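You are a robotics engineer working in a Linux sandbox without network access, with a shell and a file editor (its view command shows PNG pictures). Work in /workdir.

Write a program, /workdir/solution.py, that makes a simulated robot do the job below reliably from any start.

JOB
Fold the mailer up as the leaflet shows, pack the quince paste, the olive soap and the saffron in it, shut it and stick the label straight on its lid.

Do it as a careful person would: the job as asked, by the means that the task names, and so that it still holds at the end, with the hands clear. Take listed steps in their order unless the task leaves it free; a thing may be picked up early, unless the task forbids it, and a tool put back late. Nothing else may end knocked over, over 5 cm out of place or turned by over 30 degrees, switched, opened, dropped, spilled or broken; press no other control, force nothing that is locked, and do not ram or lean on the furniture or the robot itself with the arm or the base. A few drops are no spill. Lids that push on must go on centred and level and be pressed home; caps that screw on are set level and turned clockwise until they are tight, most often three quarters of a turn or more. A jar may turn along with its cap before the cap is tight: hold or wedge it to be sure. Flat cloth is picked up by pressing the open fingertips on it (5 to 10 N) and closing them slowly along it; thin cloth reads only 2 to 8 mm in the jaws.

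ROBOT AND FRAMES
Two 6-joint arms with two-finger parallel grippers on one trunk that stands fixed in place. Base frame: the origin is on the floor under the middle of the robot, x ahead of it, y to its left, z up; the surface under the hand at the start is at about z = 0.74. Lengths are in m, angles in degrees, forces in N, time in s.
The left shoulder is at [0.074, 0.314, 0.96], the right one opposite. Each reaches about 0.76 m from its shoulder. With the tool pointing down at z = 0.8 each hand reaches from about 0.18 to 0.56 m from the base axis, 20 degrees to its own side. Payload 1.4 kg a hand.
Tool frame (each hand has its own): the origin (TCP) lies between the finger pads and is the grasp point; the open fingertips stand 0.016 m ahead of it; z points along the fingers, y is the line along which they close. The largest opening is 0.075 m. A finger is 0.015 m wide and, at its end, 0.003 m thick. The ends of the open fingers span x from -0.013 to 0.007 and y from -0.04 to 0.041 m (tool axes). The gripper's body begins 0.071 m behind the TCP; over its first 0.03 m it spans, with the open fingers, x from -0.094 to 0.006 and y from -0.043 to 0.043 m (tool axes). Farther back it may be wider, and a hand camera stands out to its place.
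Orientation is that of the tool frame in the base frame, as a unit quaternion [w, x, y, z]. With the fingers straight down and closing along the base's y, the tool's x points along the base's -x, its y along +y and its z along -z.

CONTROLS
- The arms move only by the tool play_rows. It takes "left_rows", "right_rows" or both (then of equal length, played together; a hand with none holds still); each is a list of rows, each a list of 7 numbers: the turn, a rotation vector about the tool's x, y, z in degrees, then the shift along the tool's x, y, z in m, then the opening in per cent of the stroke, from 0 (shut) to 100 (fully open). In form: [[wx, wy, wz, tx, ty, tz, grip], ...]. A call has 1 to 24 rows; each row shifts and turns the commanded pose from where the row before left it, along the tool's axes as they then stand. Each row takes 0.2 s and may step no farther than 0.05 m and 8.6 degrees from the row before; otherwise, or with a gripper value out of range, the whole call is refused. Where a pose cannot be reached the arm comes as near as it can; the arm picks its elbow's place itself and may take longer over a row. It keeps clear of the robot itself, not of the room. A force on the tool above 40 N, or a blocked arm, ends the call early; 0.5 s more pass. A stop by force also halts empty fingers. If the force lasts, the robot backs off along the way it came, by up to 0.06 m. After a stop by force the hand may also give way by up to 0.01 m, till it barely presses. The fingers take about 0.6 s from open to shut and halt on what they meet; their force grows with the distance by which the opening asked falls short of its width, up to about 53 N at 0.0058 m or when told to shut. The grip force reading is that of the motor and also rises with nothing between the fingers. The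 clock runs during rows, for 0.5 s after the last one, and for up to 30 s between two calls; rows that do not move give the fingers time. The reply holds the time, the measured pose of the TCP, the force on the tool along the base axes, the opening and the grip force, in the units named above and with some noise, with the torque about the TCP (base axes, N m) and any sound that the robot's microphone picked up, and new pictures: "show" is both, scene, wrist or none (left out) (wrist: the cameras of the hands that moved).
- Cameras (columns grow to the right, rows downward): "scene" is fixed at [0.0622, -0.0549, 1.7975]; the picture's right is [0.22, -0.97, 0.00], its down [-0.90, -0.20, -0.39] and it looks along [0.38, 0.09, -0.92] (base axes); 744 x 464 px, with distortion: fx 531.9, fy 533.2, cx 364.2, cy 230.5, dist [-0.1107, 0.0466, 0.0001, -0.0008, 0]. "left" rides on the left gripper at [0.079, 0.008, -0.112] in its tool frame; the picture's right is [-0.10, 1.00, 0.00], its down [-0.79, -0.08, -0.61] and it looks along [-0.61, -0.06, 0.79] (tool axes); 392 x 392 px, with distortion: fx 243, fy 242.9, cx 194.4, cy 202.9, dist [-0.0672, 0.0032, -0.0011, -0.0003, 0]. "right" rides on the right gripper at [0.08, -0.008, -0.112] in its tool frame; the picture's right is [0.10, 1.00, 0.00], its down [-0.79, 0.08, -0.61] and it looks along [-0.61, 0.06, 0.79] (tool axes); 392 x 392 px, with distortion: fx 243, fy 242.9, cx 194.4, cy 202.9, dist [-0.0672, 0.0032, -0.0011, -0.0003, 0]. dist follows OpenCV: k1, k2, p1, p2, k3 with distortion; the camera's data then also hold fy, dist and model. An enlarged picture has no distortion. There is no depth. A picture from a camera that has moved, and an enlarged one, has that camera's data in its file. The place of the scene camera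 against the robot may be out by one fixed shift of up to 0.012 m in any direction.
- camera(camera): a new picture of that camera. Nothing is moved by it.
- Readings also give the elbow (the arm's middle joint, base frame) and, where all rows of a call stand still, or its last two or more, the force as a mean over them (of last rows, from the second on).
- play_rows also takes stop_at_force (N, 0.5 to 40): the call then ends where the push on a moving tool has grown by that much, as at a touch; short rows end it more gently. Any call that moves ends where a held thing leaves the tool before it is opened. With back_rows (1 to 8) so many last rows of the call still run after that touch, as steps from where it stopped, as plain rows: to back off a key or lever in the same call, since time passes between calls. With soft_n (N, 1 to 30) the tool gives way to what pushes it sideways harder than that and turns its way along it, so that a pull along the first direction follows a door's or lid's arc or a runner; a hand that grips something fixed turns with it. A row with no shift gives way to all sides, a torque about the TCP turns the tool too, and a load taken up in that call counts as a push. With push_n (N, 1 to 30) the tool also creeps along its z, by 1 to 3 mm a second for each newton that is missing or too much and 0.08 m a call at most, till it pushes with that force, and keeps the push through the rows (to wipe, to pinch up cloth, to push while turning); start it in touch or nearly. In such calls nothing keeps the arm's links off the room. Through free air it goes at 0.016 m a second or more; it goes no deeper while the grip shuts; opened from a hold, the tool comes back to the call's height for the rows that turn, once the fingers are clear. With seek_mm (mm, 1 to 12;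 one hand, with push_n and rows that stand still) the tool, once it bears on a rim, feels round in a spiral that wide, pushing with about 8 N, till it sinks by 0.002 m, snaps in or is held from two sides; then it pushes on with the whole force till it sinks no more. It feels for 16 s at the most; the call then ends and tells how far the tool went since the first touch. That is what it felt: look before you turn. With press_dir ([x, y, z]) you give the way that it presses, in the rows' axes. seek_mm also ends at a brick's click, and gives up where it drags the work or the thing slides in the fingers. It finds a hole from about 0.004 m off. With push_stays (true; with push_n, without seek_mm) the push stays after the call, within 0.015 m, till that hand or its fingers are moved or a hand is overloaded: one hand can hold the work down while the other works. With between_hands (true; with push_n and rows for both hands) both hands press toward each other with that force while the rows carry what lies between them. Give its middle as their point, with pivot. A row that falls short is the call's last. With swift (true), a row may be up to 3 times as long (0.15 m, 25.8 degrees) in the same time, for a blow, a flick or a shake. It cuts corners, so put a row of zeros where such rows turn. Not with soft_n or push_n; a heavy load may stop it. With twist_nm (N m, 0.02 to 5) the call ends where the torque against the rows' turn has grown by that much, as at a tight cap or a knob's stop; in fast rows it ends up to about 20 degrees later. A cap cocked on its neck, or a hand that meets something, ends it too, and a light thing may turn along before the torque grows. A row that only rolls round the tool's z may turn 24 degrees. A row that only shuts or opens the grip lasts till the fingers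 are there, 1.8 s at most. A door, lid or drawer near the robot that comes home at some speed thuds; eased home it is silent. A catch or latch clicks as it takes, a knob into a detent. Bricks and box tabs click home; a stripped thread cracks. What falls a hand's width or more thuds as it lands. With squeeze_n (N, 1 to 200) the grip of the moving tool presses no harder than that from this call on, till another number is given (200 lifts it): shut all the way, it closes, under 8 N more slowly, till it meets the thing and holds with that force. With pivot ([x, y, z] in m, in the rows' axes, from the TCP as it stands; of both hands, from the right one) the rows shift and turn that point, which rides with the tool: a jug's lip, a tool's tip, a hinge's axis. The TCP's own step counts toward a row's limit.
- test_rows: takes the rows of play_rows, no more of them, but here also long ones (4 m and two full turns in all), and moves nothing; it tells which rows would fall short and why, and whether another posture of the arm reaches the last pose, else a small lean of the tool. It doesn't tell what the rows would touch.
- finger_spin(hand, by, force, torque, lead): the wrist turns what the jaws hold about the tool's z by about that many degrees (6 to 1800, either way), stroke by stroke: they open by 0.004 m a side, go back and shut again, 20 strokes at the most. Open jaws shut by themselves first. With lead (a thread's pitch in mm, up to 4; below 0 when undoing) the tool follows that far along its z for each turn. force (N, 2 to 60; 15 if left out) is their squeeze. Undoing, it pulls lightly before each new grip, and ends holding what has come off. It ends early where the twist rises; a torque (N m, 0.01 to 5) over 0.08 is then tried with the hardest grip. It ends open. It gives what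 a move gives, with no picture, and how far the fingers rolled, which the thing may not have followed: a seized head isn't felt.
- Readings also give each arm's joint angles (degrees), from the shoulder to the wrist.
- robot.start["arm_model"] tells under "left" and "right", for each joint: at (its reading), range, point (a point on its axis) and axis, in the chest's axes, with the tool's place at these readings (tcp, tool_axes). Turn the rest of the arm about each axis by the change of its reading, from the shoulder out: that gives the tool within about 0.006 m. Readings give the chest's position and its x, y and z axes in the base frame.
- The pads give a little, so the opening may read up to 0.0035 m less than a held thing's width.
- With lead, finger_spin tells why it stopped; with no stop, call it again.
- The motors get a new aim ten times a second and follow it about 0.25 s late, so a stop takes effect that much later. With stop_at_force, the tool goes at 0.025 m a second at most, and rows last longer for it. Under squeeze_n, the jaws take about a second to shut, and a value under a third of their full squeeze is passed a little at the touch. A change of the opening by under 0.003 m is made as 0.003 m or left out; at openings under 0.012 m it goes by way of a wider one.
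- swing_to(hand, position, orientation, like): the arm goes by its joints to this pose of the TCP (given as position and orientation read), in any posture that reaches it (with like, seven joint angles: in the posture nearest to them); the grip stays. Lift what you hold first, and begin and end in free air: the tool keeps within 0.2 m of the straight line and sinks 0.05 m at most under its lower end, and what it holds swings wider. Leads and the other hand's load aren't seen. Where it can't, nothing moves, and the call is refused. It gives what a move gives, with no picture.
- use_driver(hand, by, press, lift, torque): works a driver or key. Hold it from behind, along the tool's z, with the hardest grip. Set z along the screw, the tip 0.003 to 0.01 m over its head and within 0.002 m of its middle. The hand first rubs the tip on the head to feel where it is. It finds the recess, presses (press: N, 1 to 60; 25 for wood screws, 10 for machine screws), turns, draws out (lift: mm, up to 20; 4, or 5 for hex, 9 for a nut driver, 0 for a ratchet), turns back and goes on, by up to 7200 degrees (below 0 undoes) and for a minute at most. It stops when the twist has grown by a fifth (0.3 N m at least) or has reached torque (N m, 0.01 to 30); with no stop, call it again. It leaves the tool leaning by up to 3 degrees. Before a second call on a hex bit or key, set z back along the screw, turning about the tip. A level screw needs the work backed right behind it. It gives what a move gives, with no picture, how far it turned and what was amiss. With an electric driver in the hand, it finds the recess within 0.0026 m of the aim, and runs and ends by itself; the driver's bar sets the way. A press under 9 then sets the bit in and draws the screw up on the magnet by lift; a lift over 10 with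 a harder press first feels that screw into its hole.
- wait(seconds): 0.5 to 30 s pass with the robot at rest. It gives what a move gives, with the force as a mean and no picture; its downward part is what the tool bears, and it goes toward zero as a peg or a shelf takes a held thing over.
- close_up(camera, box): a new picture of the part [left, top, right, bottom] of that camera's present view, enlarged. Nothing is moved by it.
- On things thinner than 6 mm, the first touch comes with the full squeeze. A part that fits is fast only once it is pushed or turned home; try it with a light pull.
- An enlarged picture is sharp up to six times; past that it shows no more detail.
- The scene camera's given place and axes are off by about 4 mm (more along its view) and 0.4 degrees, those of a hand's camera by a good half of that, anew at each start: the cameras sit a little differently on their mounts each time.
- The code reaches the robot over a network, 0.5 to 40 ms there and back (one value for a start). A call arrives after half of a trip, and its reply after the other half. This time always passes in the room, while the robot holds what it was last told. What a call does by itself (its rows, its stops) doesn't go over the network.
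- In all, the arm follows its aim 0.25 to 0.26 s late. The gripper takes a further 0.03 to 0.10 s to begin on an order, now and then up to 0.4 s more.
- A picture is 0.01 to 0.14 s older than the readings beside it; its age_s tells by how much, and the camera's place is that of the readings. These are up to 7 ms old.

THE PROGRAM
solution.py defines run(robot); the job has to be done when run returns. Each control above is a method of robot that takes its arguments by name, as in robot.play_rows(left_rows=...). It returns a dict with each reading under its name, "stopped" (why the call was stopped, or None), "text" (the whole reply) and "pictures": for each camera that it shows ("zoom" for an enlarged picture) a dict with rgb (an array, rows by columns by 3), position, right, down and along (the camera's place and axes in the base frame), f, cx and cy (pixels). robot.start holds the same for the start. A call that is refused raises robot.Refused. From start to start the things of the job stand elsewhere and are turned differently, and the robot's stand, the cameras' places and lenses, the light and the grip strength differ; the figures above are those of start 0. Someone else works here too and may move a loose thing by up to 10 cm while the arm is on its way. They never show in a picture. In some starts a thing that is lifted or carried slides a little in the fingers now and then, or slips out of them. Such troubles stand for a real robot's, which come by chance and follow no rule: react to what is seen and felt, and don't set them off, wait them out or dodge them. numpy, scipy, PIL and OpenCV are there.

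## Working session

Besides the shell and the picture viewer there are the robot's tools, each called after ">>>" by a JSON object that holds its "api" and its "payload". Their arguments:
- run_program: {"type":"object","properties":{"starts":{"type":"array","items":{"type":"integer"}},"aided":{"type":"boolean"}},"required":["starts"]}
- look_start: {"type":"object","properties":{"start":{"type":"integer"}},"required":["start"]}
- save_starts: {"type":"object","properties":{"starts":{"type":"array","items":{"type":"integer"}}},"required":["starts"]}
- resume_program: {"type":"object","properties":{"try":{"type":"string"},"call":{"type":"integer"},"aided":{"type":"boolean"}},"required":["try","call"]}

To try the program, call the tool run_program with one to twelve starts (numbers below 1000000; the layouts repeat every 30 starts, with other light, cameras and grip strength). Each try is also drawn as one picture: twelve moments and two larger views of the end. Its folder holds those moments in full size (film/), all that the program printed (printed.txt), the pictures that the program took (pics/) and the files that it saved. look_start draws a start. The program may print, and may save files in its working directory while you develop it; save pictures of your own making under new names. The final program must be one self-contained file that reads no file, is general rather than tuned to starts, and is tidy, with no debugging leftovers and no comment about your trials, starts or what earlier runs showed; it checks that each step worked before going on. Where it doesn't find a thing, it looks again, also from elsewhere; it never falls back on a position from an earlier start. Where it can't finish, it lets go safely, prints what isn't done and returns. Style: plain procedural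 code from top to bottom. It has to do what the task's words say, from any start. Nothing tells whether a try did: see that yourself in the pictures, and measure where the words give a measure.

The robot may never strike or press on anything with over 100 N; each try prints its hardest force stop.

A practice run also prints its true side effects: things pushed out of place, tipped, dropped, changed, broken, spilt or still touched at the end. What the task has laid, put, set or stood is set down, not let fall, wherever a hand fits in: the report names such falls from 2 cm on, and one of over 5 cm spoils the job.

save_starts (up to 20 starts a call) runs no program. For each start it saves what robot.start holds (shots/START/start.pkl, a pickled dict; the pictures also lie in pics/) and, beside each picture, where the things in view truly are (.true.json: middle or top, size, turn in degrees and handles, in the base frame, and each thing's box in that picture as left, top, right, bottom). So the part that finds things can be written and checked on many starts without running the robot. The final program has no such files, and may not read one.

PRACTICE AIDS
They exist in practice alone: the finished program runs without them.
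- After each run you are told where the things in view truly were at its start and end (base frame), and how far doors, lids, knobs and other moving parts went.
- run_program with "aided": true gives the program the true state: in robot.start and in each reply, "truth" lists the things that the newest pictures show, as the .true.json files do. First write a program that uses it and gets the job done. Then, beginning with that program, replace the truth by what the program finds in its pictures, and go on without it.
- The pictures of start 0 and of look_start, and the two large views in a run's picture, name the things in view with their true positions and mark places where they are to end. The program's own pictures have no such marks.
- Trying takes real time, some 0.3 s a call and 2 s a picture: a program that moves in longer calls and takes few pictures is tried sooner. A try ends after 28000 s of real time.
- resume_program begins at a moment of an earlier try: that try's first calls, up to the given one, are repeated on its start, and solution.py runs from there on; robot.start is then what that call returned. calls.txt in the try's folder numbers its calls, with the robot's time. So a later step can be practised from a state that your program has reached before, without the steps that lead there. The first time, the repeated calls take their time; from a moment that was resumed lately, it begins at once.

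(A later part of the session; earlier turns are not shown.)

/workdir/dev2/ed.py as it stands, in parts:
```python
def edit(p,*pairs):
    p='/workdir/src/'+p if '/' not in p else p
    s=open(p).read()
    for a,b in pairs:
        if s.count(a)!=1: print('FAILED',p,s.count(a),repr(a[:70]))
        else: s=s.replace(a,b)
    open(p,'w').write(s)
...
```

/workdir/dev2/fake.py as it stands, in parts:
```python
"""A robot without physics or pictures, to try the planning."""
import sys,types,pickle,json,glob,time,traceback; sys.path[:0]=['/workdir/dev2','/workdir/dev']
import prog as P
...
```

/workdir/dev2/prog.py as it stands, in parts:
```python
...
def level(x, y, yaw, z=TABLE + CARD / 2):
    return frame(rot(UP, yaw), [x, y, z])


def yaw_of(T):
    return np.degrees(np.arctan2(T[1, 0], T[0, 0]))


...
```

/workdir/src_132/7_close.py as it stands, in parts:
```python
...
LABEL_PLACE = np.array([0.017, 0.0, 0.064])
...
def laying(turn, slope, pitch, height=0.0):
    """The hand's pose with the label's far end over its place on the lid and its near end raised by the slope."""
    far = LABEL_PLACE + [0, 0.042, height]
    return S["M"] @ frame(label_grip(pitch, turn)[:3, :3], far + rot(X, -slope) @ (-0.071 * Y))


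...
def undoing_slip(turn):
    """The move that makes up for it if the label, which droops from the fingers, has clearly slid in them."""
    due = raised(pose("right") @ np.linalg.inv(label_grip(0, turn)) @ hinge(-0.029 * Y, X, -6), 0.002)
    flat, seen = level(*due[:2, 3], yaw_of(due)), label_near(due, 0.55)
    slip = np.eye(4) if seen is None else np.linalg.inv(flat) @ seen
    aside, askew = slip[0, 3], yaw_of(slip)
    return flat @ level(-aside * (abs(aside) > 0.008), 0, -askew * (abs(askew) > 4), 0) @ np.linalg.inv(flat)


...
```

```bash
cd /workdir; cat > /tmp/e.py <<'E'
import sys; sys.path.insert(0,'/workdir/dev2')
from ed import *
edit('7_close.py',('''    far = LABEL_PLACE + [0, 0.042, height]''','''    far = LABEL_PLACE + [0, 0.0435, height]'''),
('''    aside, askew = slip[0, 3], yaw_of(slip)
    return flat @ level(-aside * (abs(aside) > 0.008), 0, -askew * (abs(askew) > 4), 0) @ np.linalg.inv(flat)
''','''    slid = np.array([*slip[:2, 3], yaw_of(slip)])
    mend = -slid * (np.abs(slid) > (0.008, 0.004, 4)) * (1, 0.6, 1)
    return flat @ level(*mend, 0) @ np.linalg.inv(flat)
'''))
E
python3 /tmp/e.py; awk 'length>120' src/*.py; python3 dev2/build.py -; python3 /tmp/unused.py; timeout 500 python3 dev2/fake.py "[0]" 1 13 3.5 | tail -5
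```

```text
unused run
undefined set()
0  23 55 92 145 174 183 284 384 526 616 664 741 calls 392 views [3, 3, 3, 3] drags 2 [('olive soap', ('left', 180, 35), [0.38, 0.49]), ('saffron', ('right', 0, 35), [0.38, -0.21])] cpu 6
```

```bash
cd /workdir; cat src/1_geometry.py | head -40; sed -n 120,262p src/6_fold.py
```

```text
"""Folds a card mailer, packs three cartons into it, shuts it and sticks a label on its lid.

Poses are 4x4 matrices in the base frame. A hand's pose is that of its fingers' ends, with the tool's axes.
The mailer's frame lies in the middle of its floor: X to its right, Y towards its lid, Z up.
"""
import itertools
import re

import cv2
import numpy as np
from scipy.optimize import least_squares
from scipy.spatial.transform import Rotation

TABLE = 0.74
CARD = 0.003
STROKE = 0.075
HANDS = ("left", "right")
OTHER = {"left": "right", "right": "left"}
SIGN = {"left": -1, "right": 1}
X, Y, UP = np.eye(3)
S = {}


class Trouble(Exception):
    """A step did not go as it should."""


class Slip(Trouble):
    """What a hand carried has left it."""


def require(condition, complaint):
    if not condition:
        raise Trouble(complaint)


# ---------------------------------------------------------------- geometry

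def unit(v):
    return np.asarray(v, float) / (np.linalg.norm(v) + 1e-12)
        load = np.interp(degrees, [20, 45], [1, 0.55]) * (-22 * UP - out)
        return turned(astride(length, 0), crease - 0.002 * out, axis, degrees), load
    wide = min(length + 0.011, STROKE)
    fly(hand, astride(wide - 0.007, 0.03), gap=wide)
    arm["contact"] = np.array([-0.001, 0, 0])
    low = astride(wide - 0.007, 0)
    go(hand, [raised(low, 0.007), raised(low, 0.003), low, (low, -UP), (low, -12 * UP)])
    arm["contact"] = np.array([-0.001, inner * length / 4, 0])
    go(hand, (astride(length, 0), -14 * UP), gap=0.0, squeeze_n=8, hold=2)
    go(hand, rolled(0), squeeze_n=12, hold=2)
    arm["contact"] = np.array([-0.001, inner * (length / 2 + 0.002), 0])
    go(hand, [rolled(b) for b in (0, 3, 6, 9, 12, 14)])
    go(hand, [rolled(b) for b in (14, 14, 17, 20, 23, 26, 30, *np.linspace(35, angle, 4))], squeeze_n=18, hold=3)
    go(hand, turned(astride(length + 0.008, 0.003), crease, axis, angle), gap=STROKE, squeeze_n=200, hold=1)
    arm["contact"] = np.zeros(3)
    fly(hand, turned(astride(length + 0.008, 0.06), crease, axis, angle / 2))
    stand_by()


def fold(name, usual, least, action, tries=3):
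    """Does the action till the crease is seen to rest at the least angle; `usual` is where it is looked for."""
    for _ in range(tries):
        if S["angles"].setdefault(name, 0) < least or (name, least) not in S["worked"]:
            action()
            S["worked"].add((name, least))
            see({name: usual})
    require(S["angles"][name] >= least, f"the {name} doesn't stay folded")


def lift_flaps():
    """Leaves the front wall and the tuck flap standing off the table, so that a finger can get under them."""
    fold("front", 22, 15, lambda: break_crease("front", -0.045, 0.0643), tries=5)
    fold("tuck", 20, 14, lambda: break_crease("tuck", 0.0, 0.0589), tries=5)


def behind_back(radius, angle, force, inward=0.0, steep=0.55):
    """The left fingers at this radius and angle from the back wall's crease, pushing round it."""
    r = rot(X, angle) @ Y
    return at([0.02, 0.054, 0] + radius * r, [0.4, -0.75, -steep], -X), force * np.cross(X, r) - inward * r


def tuck_grip(back, tuck, radius=0.033, lid=0.0):
    """The left hand's pose that pinches the tuck flap from its free edge."""
    F = panel_frames({"back": back, "lid": lid, "tuck": tuck})["tuck"]
    return S["M"] @ F @ frame(tool_axes([0.5, -0.87, 0], -X), [-0.015, 0.2237 + radius, 0])


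def pinch_tuck():
    back, lid, tuck = (S["angles"].get(name, 0.0) for name in ("back", "lid", "tuck"))
    end = tuck_grip(back, 30, lid=lid)
    way = [frame(end[:3, :3], tuck_grip(back, tuck, radius, lid)[:3, 3]) for radius in (0.095, 0.07, 0.052)]
    fly("left", raised(way[0], 0.015), gap=0.026)
    go("left", [way[0], way[1], (way[2], NO_FORCE, 0.026), (end, NO_FORCE, 0.018)], hold=1)
    go("left", end, gap=0.0, squeeze_n=200, hold=1)
    require(opening("left") > 0.001, "the tuck flap is not between the fingers")


def raise_back():
    """Draws the tuck flap up and pulls the lid taut by it, so that only the back wall's crease gives."""
    def drawn(angle, pull=0.0, bend=0.0, gap=0.0):
        r = rot(X, angle) @ Y
        return tuck_grip(angle, np.interp(angle, [0, 60], [30, 5])), pull * r + bend * np.cross(X, r), gap
    start = max(S["angles"].get("back", 0.0) + 0.6 * S["angles"].get("lid", 0.0), 0.0)
    press("right", (-0.02, 0.022, CARD / 2), [0.05, 0.6, -0.8], 20)
    pinch_tuck()
    arc = [drawn(angle, 5, 1.7) for angle in np.linspace(start + 12, 102, 10)]
    go("left", [drawn(start, 3), drawn(start + 4, 5, 0.5), *arc], (aimed("right"), -20 * UP - 2 * Y), step=0.016,
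       hold=3)
    require(opening("left") > 0.001, "the tuck flap has left the fingers")
    go("left", [drawn(90, 1, 0.7), drawn(75, 0, 0.3), drawn(55)], step=0.025)
    go("left", [drawn(55, gap=0.02)] * 2 + [backed(drawn(55)[0], 0.045)], step=0.02)
    S["angles"].update(back=52, lid=0, tuck=15)


def crease_back():
    """Bends the back wall far over, so that it springs back to upright."""
    fly("left", behind_back(0.25, 33, 0, 0, 0.4)[0], gap=0.0)
    go("left", [behind_back(0.14, 28, 0, 0, 0.3), behind_back(0.054, 36, 0, 0, 0.3)], step=0.025)
    x = clear_of_body("right", -0.04)
    if S["right"]["push"].any():
        unpress("right", (0, -0.03, 0.02))
    else:
        fly("right", at([x, -0.06, 0.09], [0.45, 0.7, -0.63], -X))
    press("right", (x, -0.03, CARD / 2), [0.45, 0.7, -0.63], 14, (0, -0.005, 0.02))
    go("left", [behind_back(0.054, 80, 2.5, 1, 0.4), behind_back(0.054, 100, 4.5, 1, 0.55),
                *(behind_back(0.055, angle, 4.5, 1, 0.8) for angle in (115, 125, 132))])
    go("left", [behind_back(0.057, 138, 8, 1, 0.8), behind_back(0.057, 147, 16, -2, 0.9)], (aimed("right"), -6 * UP),
       step=0.004, hold=3)
    for force in (20, 24, 28):
        go("left", behind_back(0.057, 150, force, -3, 0.9), hold=5)
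        if fingertip("left")[2] < 0.027:
            break
    pause(4)
    go("left", [behind_back(0.055, angle, force, 0, 0.7)
                for angle, force in ((140, 4), (125, 2), (110, 1), (95, 0), (80, 0), (70, 0))], step=0.012)
    go("left", backed(aimed("left"), 0.08), step=0.03)
    unpress("right")
    stand_by()


def fold_back_wall():
    S["angles"] = {"back": 0, "lid": 0, **S["angles"]}
    if S["angles"]["back"] < 42:
        if S["angles"]["back"] + S["angles"]["lid"] < 8:
            lift_flaps()
        raise_back()
    crease_back()
    see({"back": 88, "lid": -12, "tuck": 15, "left back ear": -35, "right back ear": -35})
    require(S["angles"]["back"] > 65, "the back wall doesn't stay up")


def pass_the_lid():
    """Takes the left hand over the upright lid if it is behind it."""
    if fingertip("left")[1] > 0.12:
        fly("left", [at([-0.1, 0.22, 0.27], [0.5, -0.2, -0.8], -X), at([-0.1, -0.01, 0.25], [0.5, 0, -0.8], -X)])


def push_front_wall(top=148):
    """Holds the floor down and bends the front wall far over, so that it springs back to upright."""
    def way(keys, step=8):
        return sweep("front", (0.05, -0.108), keys, lambda y, z: tool_axes([0.1, y, z], -X), step)
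    start, steep, flat = S["angles"]["front"], (0.57, -0.82), (0.75, -0.66)
    pass_the_lid()
    press("left", (-0.035, 0.018, CARD / 2), [0.4, 0.08, -0.85], 22)
    rising = way([(start, 0, *steep), (start + 20, 3.5, *steep), (max(70, start + 30), 4.5, *steep),
                  (133, 4.5, *flat)], 6)
    fly("right", shifted(rising[0][0], [0, -0.015, 0.05]), gap=0.0)
    go("right", [shifted(rising[0][0], -0.014 * Y), rising[0][0]], step=0.012)
    go("right", rising)
    go("right", way([(133, 4.5, *flat), (140, 9, *flat), (top, 18, *flat)], 4), (aimed("left"), -10 * UP), hold=3)
    pause(3)
    go("right", way([(top, 14, *flat), (138, 4, *flat), (100, 0, *flat), (65, 0, *flat)], 15), step=0.012)
    go("right", backed(aimed("right"), 0.07), step=0.03)
    unpress("left", (0, -0.02, 0.1))
    fly("left", at([-0.13, -0.01, 0.26], [0.5, 0, -0.8], -X), standby("right"), hold=1)


def fold_front_wall():
    S["angles"].update({"left front ear": -28, "right front ear": -28})
    fold("front", 86, 68, push_front_wall, tries=2)


# ---------------------------------------------------------------- holding and carrying the mailer
```

```bash
cd /workdir && ls && wc -l src/*.py && cat dev2/build.py
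```

```text
__pycache__
cases
dev
dev2
pics
runs
shots
solution.py
src
src_086
src_102
src_105
src_109
src_115
src_116
src_121
src_132
start0
   205 src/1_geometry.py
   345 src/2_motion.py
   433 src/3_vision.py
   167 src/4_fit.py
   245 src/5_goods.py
   462 src/6_fold.py
   267 src/7_close.py
    70 src/8_run.py
  2194 total
"""python3 dev2/build.py            -> the plain program in solution.py (and dev2/prog.py)
python3 dev2/build.py 'code' [RUN N] -> program + hooks; code runs in place of run()'s body (steps(a,b) runs steps)."""
import sys,glob,textwrap
src='\n\n'.join(open(f).read().strip('\n')+'\n' for f in sorted(glob.glob('/workdir/src/[0-9]*.py')))
open('/workdir/dev2/prog.py','w').write(src)
if len(sys.argv)>1:
    if sys.argv[1]=='-': sys.exit()
    src+='\n\n'+open('/workdir/dev2/hooks.py').read()+f'\nRESUME={tuple(sys.argv[2:])!r}\n\ndef experiment():\n'+textwrap.indent(sys.argv[1],'    ')+'\n'
open('/workdir/solution.py','w').write(src)
```

```bash
cd /workdir && cat src/1_geometry.py src/2_motion.py
```

```text
"""Folds a card mailer, packs three cartons into it, shuts it and sticks a label on its lid.

Poses are 4x4 matrices in the base frame. A hand's pose is that of its fingers' ends, with the tool's axes.
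The mailer's frame lies in the middle of its floor: X to its right, Y towards its lid, Z up.
"""
import itertools
import re

import cv2
import numpy as np
from scipy.optimize import least_squares
from scipy.spatial.transform import Rotation

TABLE = 0.74
CARD = 0.003
STROKE = 0.075
HANDS = ("left", "right")
OTHER = {"left": "right", "right": "left"}
SIGN = {"left": -1, "right": 1}
X, Y, UP = np.eye(3)
S = {}


class Trouble(Exception):
    """A step did not go as it should."""


class Slip(Trouble):
    """What a hand carried has left it."""


def require(condition, complaint):
    if not condition:
        raise Trouble(complaint)


# ---------------------------------------------------------------- geometry

def unit(v):
    return np.asarray(v, float) / (np.linalg.norm(v) + 1e-12)


def rot(axis, degrees):
    return cv2.Rodrigues(unit(axis) * np.radians(degrees))[0]


def rotvec(R):
    return np.degrees(Rotation.from_matrix(R).as_rotvec())


def cos_sin(degrees):
    return np.cos(np.radians(degrees)), np.sin(np.radians(degrees))


def frame(R, p):
    T = np.eye(4)
    T[:3, :3], T[:3, 3] = R, p
    return T


def shift(p):
    return frame(np.eye(3), p)


def hinge(point, axis, degrees):
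    R = rot(axis, degrees)
    return frame(R, point - R @ point)


def apply(T, points):
    return np.asarray(points, float) @ T[:3, :3].T + T[:3, 3]


def level(x, y, yaw, z=TABLE + CARD / 2):
    return frame(rot(UP, yaw), [x, y, z])


def yaw_of(T):
    return np.degrees(np.arctan2(T[1, 0], T[0, 0]))


def apart(a, b):
    """Distance and angle between two poses."""
    return np.linalg.norm(b[:3, 3] - a[:3, 3]), np.linalg.norm(rotvec(a[:3, :3].T @ b[:3, :3]))


def between(a, b, n):
    turn = rotvec(a[:3, :3].T @ b[:3, :3])
    return [frame(a[:3, :3] @ rot(turn, t * np.linalg.norm(turn)), a[:3, 3] + t * (b[:3, 3] - a[:3, 3]))
            for t in np.arange(1, n + 1) / n]


def raised(T, height):
    return shift(height * UP) @ T


def backed(T, distance):
    return T @ shift([0, 0, -distance])


def tool_axes(pointing, camera):
    """Tool axes with the fingers along `pointing` and the camera's side towards `camera`."""
    z = unit(pointing)
    x = unit(camera - z * (z @ camera))
    return np.column_stack([x, np.cross(z, x), z])


def corners(size):
    """Corners of a block that stands on the origin."""
    return np.array(list(itertools.product((-0.5, 0.5), (-0.5, 0.5), (0, 1)))) * size


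def distance_to(T, size, points):
    """How near the points come to a block that stands at T."""
    local = apply(np.linalg.inv(T), points) - size[2] / 2 * UP
    return np.linalg.norm(np.maximum(np.abs(local) - np.divide(size, 2), 0), axis=-1).min()


def rim(T, size):
    """Points round the foot of a block that stands at T."""
    return apply(T, border(corners(size)[[0, 4, 6, 2], :2], 0.01)[0])


# ---------------------------------------------------------------- the things

SIZES = {"olive soap": (0.06, 0.04, 0.018), "quince paste": (0.075, 0.048, 0.018), "saffron": (0.052, 0.036, 0.017),
         "label": (0.056, 0.084, 0.0002), "feeder": (0.12, 0.118, 0.076)}
CARTONS = ("olive soap", "quince paste", "saffron")


def mailer_panels():
    """For each panel its parent, a point on its crease, the crease's axis and its outline in the flat blank."""
    def mirrored(half):
        return half + [(-x, y) for x, y in half[::-1]]
    panels = {
        "base": (None, None, None, mirrored([(.0932, -.054), (.0932, .054)])),
        "front": ("base", -.054 * Y, -X,
                  mirrored([(.004, -.1085), (.009, -.1122), (.0107, -.1183), (.09, -.1183), (.09, -.054)])),
        "back": ("base", .054 * Y, X, mirrored([(.09, .054), (.09, .119)])),
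        "lid": ("back", .119 * Y, X, mirrored([(.0824, .119), (.0824, .2237)])),
        "tuck": ("lid", .2237 * Y, X,
                 mirrored([(.0772, .2237), (.0772, .2605), (.074, .2716), (.0658, .2795), (.0547, .2826)]))}
    ear = [(.09, .0575), (.135, .0575), (.139, .0614), (.139, .1013), (.1144, .1155), (.09, .117)]
    wing = [(.0824, .1215), (.0946, .1234), (.107, .13), (.119, .141), (.129, .153), (.1377, .1657), (.1377, .1973),
            (.0824, .2167)]
    outer = [(.0932, -.054), (.0985, -.0555), (.158, -.0555), (.158, .0555), (.0985, .0555), (.0932, .054)]
    top = [(.158, -.0515), (.1652, -.0512), (.1652, .0512), (.158, .0515)]
    inner = [(.1652, -.0512), (.227, -.048), (.227, .048), (.1652, .0512)]
    for side, s in SIGN.items():
        for name, parent, x, outline in (
                ("front ear", "front", .0897, [(x, -y) for x, y in ear[::-1]]), ("back ear", "back", .0897, ear),
                ("wing", "lid", .082, wing), ("outer", "base", .0932, outer), ("top", f"{side} outer", .1582, top),
                ("inner", f"{side} top", .1652, inner)):
            panels[f"{side} {name}"] = (parent, s * x * X, -s * Y, [(s * x, y) for x, y in outline[::s]])
    return panels


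PANELS = mailer_panels()


def panel_frames(angles):
    """Where the flat blank's frame lies for each panel, in the mailer's frame, with the creases at these angles."""
    frames = {"base": np.eye(4)}
    for name, (parent, point, axis, _) in PANELS.items():
        if parent:
            frames[name] = frames[parent] @ hinge(point, axis, angles.get(name, 0.0))
    return frames


def border(outline, step):
    """Points along an outline, with their outward normals."""
    outline = np.c_[outline, np.zeros(len(outline))]
    points, normals = [], []
    for a, b in zip(outline, np.roll(outline, -1, 0)):
        n = max(1, round(np.linalg.norm(b - a) / step))
        points += [a + t * (b - a) for t in (np.arange(n) + 0.5) / n]
        normals += [np.cross(unit(b - a), UP)] * n
    return np.array(points), np.array(normals)


def within(name, point):
    return cv2.pointPolygonTest(np.float32(PANELS[name][3]), (float(point[0]), float(point[1])), False) >= 0


def cut_edge():
    """Points on the upper side of the flat blank's cut edge, with their outward normals."""
    points, normals = map(np.vstack, zip(*(border(panel[3], 0.005) for panel in PANELS.values())))
    free = [not any(within(name, p + d * n) for name in PANELS for d in (0.001, 0.005))
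            for p, n in zip(points, normals)]
    return points[free] + CARD / 2 * UP, normals[free]


OUTLINE, OUTWARD = cut_edge()


def blank_mask(yaw, half, cell):
    """The flat blank on a square grid whose columns run along x and rows along y."""
    n = round(half / cell)
    mask = np.zeros((2 * n + 1, 2 * n + 1), np.uint8)
    for panel in PANELS.values():
        outline = np.array(panel[3]) @ rot(UP, yaw)[:2, :2].T / cell + n
        cv2.fillPoly(mask, [np.int32(np.round(outline * 16))], 1, shift=4)
    return mask


# ---------------------------------------------------------------- the arms

JOINTS = [0, 1, 3, 4, 5, 6]
TIP = shift([0, 0, 0.016])
SINK = -0.0015 * UP
STIFFNESS = np.radians([80.0, 80.0, 80.0, 10.0, 10.0, 10.0])  # of the servos, N m a degree
FLEX = np.array([0.05, 0.05, 0.06, 0.45, 0.9, 0.5])  # give behind the encoders, degrees a N m
LAG = np.array([0.25, 1.0, 0.55, 0.6, 0.5, 0.45])  # degrees that friction holds a joint back
SAG = np.array([0.0, 0.14, 0.08, 0.0, 0.0, 0.0])
MASSES = np.array([0, 1.3, 1.0, 0.4, 0.4, 0.7])
MOST_GIVE = 0.08
MOST_TRIM = 3.0
NO_FORCE = np.zeros(3)
FINGER_SECTIONS = ((0, -.008, .003), (.015, -.018, .005), (.03, -.028, .007), (.045, -.042, .013), (.058, -.057, .018),
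                   (.073, -.092, .024), (.105, -.094, .024))  # distance from the end, far edge, thickness


def finger_points(gap):
    return [(x, s * (gap / 2 + thick), -d) for s in (1, -1) for d, edge, thick in FINGER_SECTIONS
            for x in np.linspace(edge, 0.006, 4)]


def read_pose(hand):
    w, x, y, z = S["reply"][hand + "_orientation"]
    return frame(Rotation.from_quat([x, y, z, w]).as_matrix(), S["reply"][hand + "_position"])


def read_joints(hand):
    return np.array(S["reply"][hand + "_joint angles"])[JOINTS]


def opening(hand):
    return S["reply"][hand + "_opening"]


def begin(robot):
    """Sets up what is known of the arms. `errors` holds joint zeros, base shift and the camera's mount."""
    S.clear()
    S.update(robot=robot, reply=robot.start, M=np.eye(4), angles={}, things={}, card={}, held=None, load=None,
             clicks=0, latched=[], worked=set())
    S["scene"] = {**robot.start["pictures"]["scene"], "correction": np.eye(4)}
    chest = np.array(robot.start["chest position"])
    for hand in HANDS:
        model = robot.start["arm_model"][hand]
        S[hand] = dict(
            zero=np.array(model["at"])[JOINTS], range=np.array(model["range"])[JOINTS].T,
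            points=np.array(model["point"])[JOINTS] + chest, axes=np.array([unit(model["axis"][j]) for j in JOINTS]),
            tool=frame(Rotation.from_matrix(np.array(model["tool_axes"]).T).as_matrix(), model["tcp"] + chest),
            errors=np.zeros(15), contact=np.zeros(3), way=np.zeros(6), gap=STROKE, sightings=[])
        start_afresh(hand)


def start_afresh(hand):
    """Takes the measured pose for the commanded one."""
    S[hand].update(command=read_pose(hand), sent=read_joints(hand), push=NO_FORCE)
    S[hand]["aim"] = joints(hand)


def settle(hand):
    """Makes the measured pose the commanded one, for the robot too."""
    S[hand]["command"], reading = read_pose(hand), S["reply"]
    call("swing_to", hand=hand, position=list(reading[hand + "_position"]),
         orientation=list(reading[hand + "_orientation"]), like=list(reading[hand + "_joint angles"]))


def call(name, **arguments):
    try:
        reply = getattr(S["robot"], name)(**arguments)
    except S["robot"].Refused as refusal:
        raise Trouble(f"{name} was refused: {refusal}")
    if "left_position" in reply:
        S["reply"] = reply
        S["clicks"] += any("heard" in line and "click" in line for line in reply["text"].splitlines())
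    return reply


def chain(hand, q):
    """The TCP's pose, the joints' points and the joints' axes at the joint angles q."""
    arm, T, points, axes = S[hand], np.eye(4), [], []
    for point, axis, turn in zip(arm["points"], arm["axes"], q - arm["zero"]):
        points.append(apply(T, point))
        axes.append(T[:3, :3] @ axis)
        T = T @ hinge(point, axis, turn)
    return T @ arm["tool"], np.array(points), np.array(axes)


def torques(hand, q, push, weight=0.0):
    """Joint torques from what the fingers push against and from the arm's weight."""
    T, points, axes = chain(hand, q)
    centres = np.array([points[0], points[1:3].mean(0), points[2:4].mean(0), *points[3:5], apply(T, [-0.03, 0, -0.1])])
    moments = np.cumsum((MASSES[:, None] * centres)[::-1], 0)[::-1] - np.cumsum(MASSES[::-1])[::-1, None] * points
    levers = apply(T @ TIP, S[hand]["contact"]) - points
    return (axes * (np.cross(moments, -9.8 * weight * UP) - np.cross(levers, push))).sum(1)


def joints(hand):
    """The joints' true angles."""
    q = read_joints(hand)
    return q + S[hand]["errors"][:6] + FLEX * torques(hand, q, S[hand]["push"], 1.0)


def tip_at(hand, q):
    return shift(S[hand]["errors"][6:9] + SINK) @ chain(hand, q)[0] @ TIP


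def pose(hand):
    return tip_at(hand, joints(hand))


def aimed(hand):
    return tip_at(hand, S[hand]["aim"])


def limits(hand):
    """The joints' usable range, short of their stops and of a stretched elbow."""
    low, high = S[hand]["range"] + S[hand]["errors"][:6]
    return low + [2, 2, 20, 2, 2, 2], high - 2


def solve_joints(hand, T, q):
    """Joint angles near q for the pose T and by how much they miss it; at a joint's limit the attitude gives way."""
    low, high = limits(hand)
    goal, tried = shift(-S[hand]["errors"][6:9] - SINK) @ T, []
    for _ in range(50):
        now, points, axes = chain(hand, q)
        now = now @ TIP
        error = np.r_[goal[:3, 3] - now[:3, 3], np.radians(rotvec(goal[:3, :3] @ now[:3, :3].T))]
        tried.append((q, np.linalg.norm(error[:3]) / 0.003 + np.degrees(np.linalg.norm(error[3:])) / 10))
        J = np.vstack([np.cross(axes, now[:3, 3] - points).T, axes.T])
        step = np.linalg.lstsq(np.vstack([J, 0.01 * np.eye(6)]), np.r_[error, np.zeros(6)], rcond=None)[0]
        stuck = ((q <= low) & (step < 0)) | ((q >= high) & (step > 0))
        if stuck.any():
            weights = np.repeat([1, 0.02], 3)
            J = np.vstack([weights[:, None] * J * ~stuck, 0.002 * np.eye(6)])
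            step = np.linalg.lstsq(J, np.r_[weights * error, np.zeros(6)], rcond=None)[0]
        if np.abs(step).max() < 1e-4:
            break
        q = np.clip(q + np.degrees(step) * min(1, 0.4 / np.abs(step).max()), low, high)
    return min(tried, key=lambda result: result[1])


def best_joints(hand, T):
    """As solve_joints, in whichever posture reaches T; a miss under 1 is near enough."""
    tried = []
    for roll in (0, -80, 80):
        tried.append(solve_joints(hand, T, np.array([30.0 * SIGN[hand], 40, 85, 30, 90, roll])))
        if tried[-1][1] < 0.1:
            break
    return min(tried, key=lambda result: result[1])


def track(hand, way, step, turn):
    """Rows of (joints, force, gap) along straight lines through a pose, or a list of poses.

    A pose may come in a tuple with the force to push with there (in the mailer's frame) and the jaws' gap.
    """
    q, T, force, gap, rows = S[hand]["aim"], aimed(hand), S[hand]["push"], S[hand]["gap"], []
    for stop in way if isinstance(way, list) else [way]:
        goal, push, *wanted = stop if isinstance(stop, tuple) else (stop, NO_FORCE)
        push, wanted = S["M"][:3, :3] @ push, wanted[0] if wanted else gap
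        distance, angle = apart(T, goal)
        n = int(np.ceil(max(distance / step, angle / turn, np.linalg.norm(push - force) / 7, 1e-6)))
        for t, P in zip(np.arange(1, n + 1) / n, between(T, goal, n)):
            q, miss = solve_joints(hand, P, q)
            require(miss < 1, f"the {hand} hand can't reach")
            f = force + t * (push - force)
            give = apart(chain(hand, q - torques(hand, q, f) / STIFFNESS)[0], chain(hand, q)[0])[0]
            rows.append((q, f * min(1, MOST_GIVE / (give + 1e-9)), gap + t * (wanted - gap)))
        T, force, gap = goal, push, wanted
    return rows


def by_joints(hand, way):
    """Rows of (joints, force, gap) that turn all joints evenly from pose to pose."""
    start, rows = S[hand]["aim"], []
    for T in way if isinstance(way, list) else [way]:
        goal, miss = best_joints(hand, T)
        require(miss < 1, f"the {hand} hand can't reach")
        poses = [tip_at(hand, q) for q in np.linspace(start, goal, 9)]
        n = 8 * np.max([np.divide(apart(a, b), (0.04, 7.5)) for a, b in zip(poses, poses[1:])])
        n = int(max(n, np.abs(goal - start).max() / 8)) + 1
        rows += [(q, NO_FORCE, S[hand]["gap"]) for q in np.linspace(start, goal, n + 1)[1:]]
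        start = goal
    return rows


def row_step(vector, most, digits):
    """As much of a turn or shift as one row takes, rounded as the robot rounds it, so that the rows add up truly."""
    size = np.linalg.norm(vector)
    return np.round(unit(vector) * min(size, most), digits) * (size > 0.1 ** digits)


def next_row(hand, q, force, gap):
    """The row that brings the soft arm to q while it pushes with that force."""
    arm = S[hand]
    sent = q - arm["errors"][:6] - FLEX * torques(hand, q, force, 1.0) - torques(hand, q, force) / STIFFNESS
    arm["way"] = np.clip(arm["way"] + (sent - arm["sent"]) / 0.15, -1, 1)
    target = np.clip(sent - SAG + LAG * arm["way"], arm["range"][0] + 1.2, arm["range"][1] - 1.2)
    move = np.linalg.inv(arm["command"]) @ chain(hand, target)[0]
    turn, offset = row_step(rotvec(move[:3, :3]), 8.5, 1), row_step(move[:3, 3], 0.049, 4)
    arm.update(command=arm["command"] @ frame(rot(turn, np.linalg.norm(turn)), offset), aim=q, push=force, sent=sent,
               gap=gap)
    return [float(v) for v in (*turn, *offset, np.clip(100 * gap / STROKE, 0, 100))]


def missing_force(hand):
    """The further push that would bring the fingers to where they are aimed."""
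    levers = np.array([torques(hand, S[hand]["aim"], direction) for direction in np.eye(3)])
    return np.linalg.solve(levers * np.radians(1 / STIFFNESS) @ levers.T, (aimed(hand) - pose(hand))[:3, 3])


def drive(paths, hold=0, feel=None, **options):
    """Plays the hands' rows together, and the last of them `hold` more times.

    The forces are eased where the robot would take them for a block or for a move against its own body.
    The hand named by `feel` goes a few rows at a time and trims its force so as to stay on its way.
    """
    total, done, ease = max(map(len, paths.values())) + hold, 0, 1.0
    trim = dict.fromkeys(paths, NO_FORCE)
    while done < total:
        span, before = range(done, min(done + (3 if feel else 24), total)), {hand: dict(S[hand]) for hand in paths}
        rows = {hand + "_rows": [next_row(hand, q, ease * (force + trim[hand]), gap)
                                 for q, force, gap in (path[min(k, len(path) - 1)] for k in span)]
                for hand, path in paths.items()}
        verdict = call("test_rows", **rows)["text"]
        if "fall short" in verdict:
            for hand in paths:
                S[hand].update(before[hand])
            ease -= 0.15
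            require(ease > 0.3, verdict)
            continue
        reply = call("play_rows", **rows, **options)
        stopped, done = reply["stopped"] or "", span.stop
        on_course = all(apart(pose(hand), aimed(hand))[0] < 0.02 for hand in paths)
        if "held thing" in stopped and S["load"] not in paths or "blocked" in stopped and on_course and ease > 0.6:
            done = span.start + int(re.search(r"row (\d+)", stopped).group(1)) - 1
            total, ease = total + 2, ease - 0.15 * ("blocked" in stopped)
            for hand in HANDS:
                S[hand]["command"] = read_pose(hand)
                if hand not in paths and S[hand]["push"].any():
                    stay(hand, S[hand]["gap"], hold=2)
        elif stopped:
            for hand in HANDS:
                start_afresh(hand)
            raise (Slip if "held thing" in stopped else Trouble)(stopped)
        elif short := re.search(r"out of reach.*?row (\d+)", reply["text"]):
            done, total, ease = span.start + int(short.group(1)), total + 2, ease - 0.15
            for hand in paths:
                settle(hand)
            require(ease > 0.5, "a move fell short")
        elif feel:
            wanted = trim[feel] + 0.7 * missing_force(feel)
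            trim[feel] = unit(wanted) * min(np.linalg.norm(wanted), MOST_TRIM)


def allowed(hand, way, gap):
    """Whether the robot finds that the hand can go through these poses without meeting its body."""
    qs = [q - S[hand]["errors"][:6] for q, _, _ in by_joints(hand, way)]
    poses = [S[hand]["command"], *(chain(hand, q)[0] for q in qs[::-(len(qs) // 24 + 1)][::-1])]
    moves = [np.linalg.inv(a) @ b for a, b in zip(poses, poses[1:])]
    rows = [[float(v) for v in (*rotvec(move[:3, :3]), *move[:3, 3], 100 * gap / STROKE)] for move in moves]
    return "fall short" not in call("test_rows", **{hand + "_rows": rows})["text"]


def go(hand, way, other=None, gap=None, step=0.008, turn=5.0, **options):
    """Moves a hand, and the other one along with it if it has a way too, in straight lines."""
    if gap is not None:
        S[hand]["gap"] = gap
    ways = {hand: way, OTHER[hand]: other}
    drive({h: track(h, w, step, turn) for h, w in ways.items() if w is not None}, **options)


def fly(hand, way, other=None, gap=None, **options):
    """As go, but through free air and by the joints; a gap is for both hands."""
    ways = {h: w for h, w in ((hand, way), (OTHER[hand], other)) if w is not None}
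    for h in ways if gap is not None else ():
        S[h]["gap"] = gap
    drive({h: by_joints(h, w) for h, w in ways.items()}, **options)


def stay(hand, gap, **options):
    """Sets the jaws while the arm keeps its place and its push."""
    drive({hand: [(S[hand]["aim"], S[hand]["push"], gap)]}, **options)


def pause(seconds):
    call("wait", seconds=seconds)


def at(point, pointing, camera):
    """A hand's pose given in the mailer's frame."""
    return S["M"] @ frame(tool_axes(pointing, np.asarray(camera, float)), point)


def shifted(T, offset):
    return shift(S["M"][:3, :3] @ offset) @ T


def finger(T, x=0.0, y=0.0):
    """The hand's pose that puts the point (x, y) of the fingers' ends at T."""
    return T @ shift([-x, -y, 0])


def resting(T):
    """The hand's pose that puts the lowest corner of the shut fingers at T."""
    return finger(T, 0.006 if T[2, 0] < 0 else -0.008, -0.003 * np.sign(T[2, 1]))


def turned(T, point, axis, degrees):
    """T turned about a line given in the mailer's frame."""
    return hinge(apply(S["M"], point), S["M"][:3, :3] @ axis, degrees) @ T


def fingertip(hand):
    """Where the hand touches, in the mailer's frame."""
    return apply(np.linalg.inv(S["M"]) @ pose(hand), S[hand]["contact"])


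def shoulder(hand):
    return S[hand]["points"][0] * [1, 1, 0]


def nearer_hand(T):
    return "left" if T[1, 3] > 0.05 else "right"


def parked(hand):
    s = SIGN[hand]
    return frame(tool_axes([0.1, -0.15 * s, -1], np.array([-1, s, 0])), [0.22, -0.48 * s, 0.97])


def park():
    fly("left", parked("left"), parked("right"), gap=STROKE, hold=1)


def standby(hand):
    """A pose beside the mailer from which the hand's camera sees it."""
    s = SIGN[hand]
    return frame(tool_axes([0.2 - 0.1 * s, 1.05 * s, -1], -X), S["M"][:3, 3] + [0.015 * s - 0.085, -0.235 * s, 0.17])


def stand_by():
    fly("left", standby("left"), standby("right"), gap=0.0, hold=1)
```

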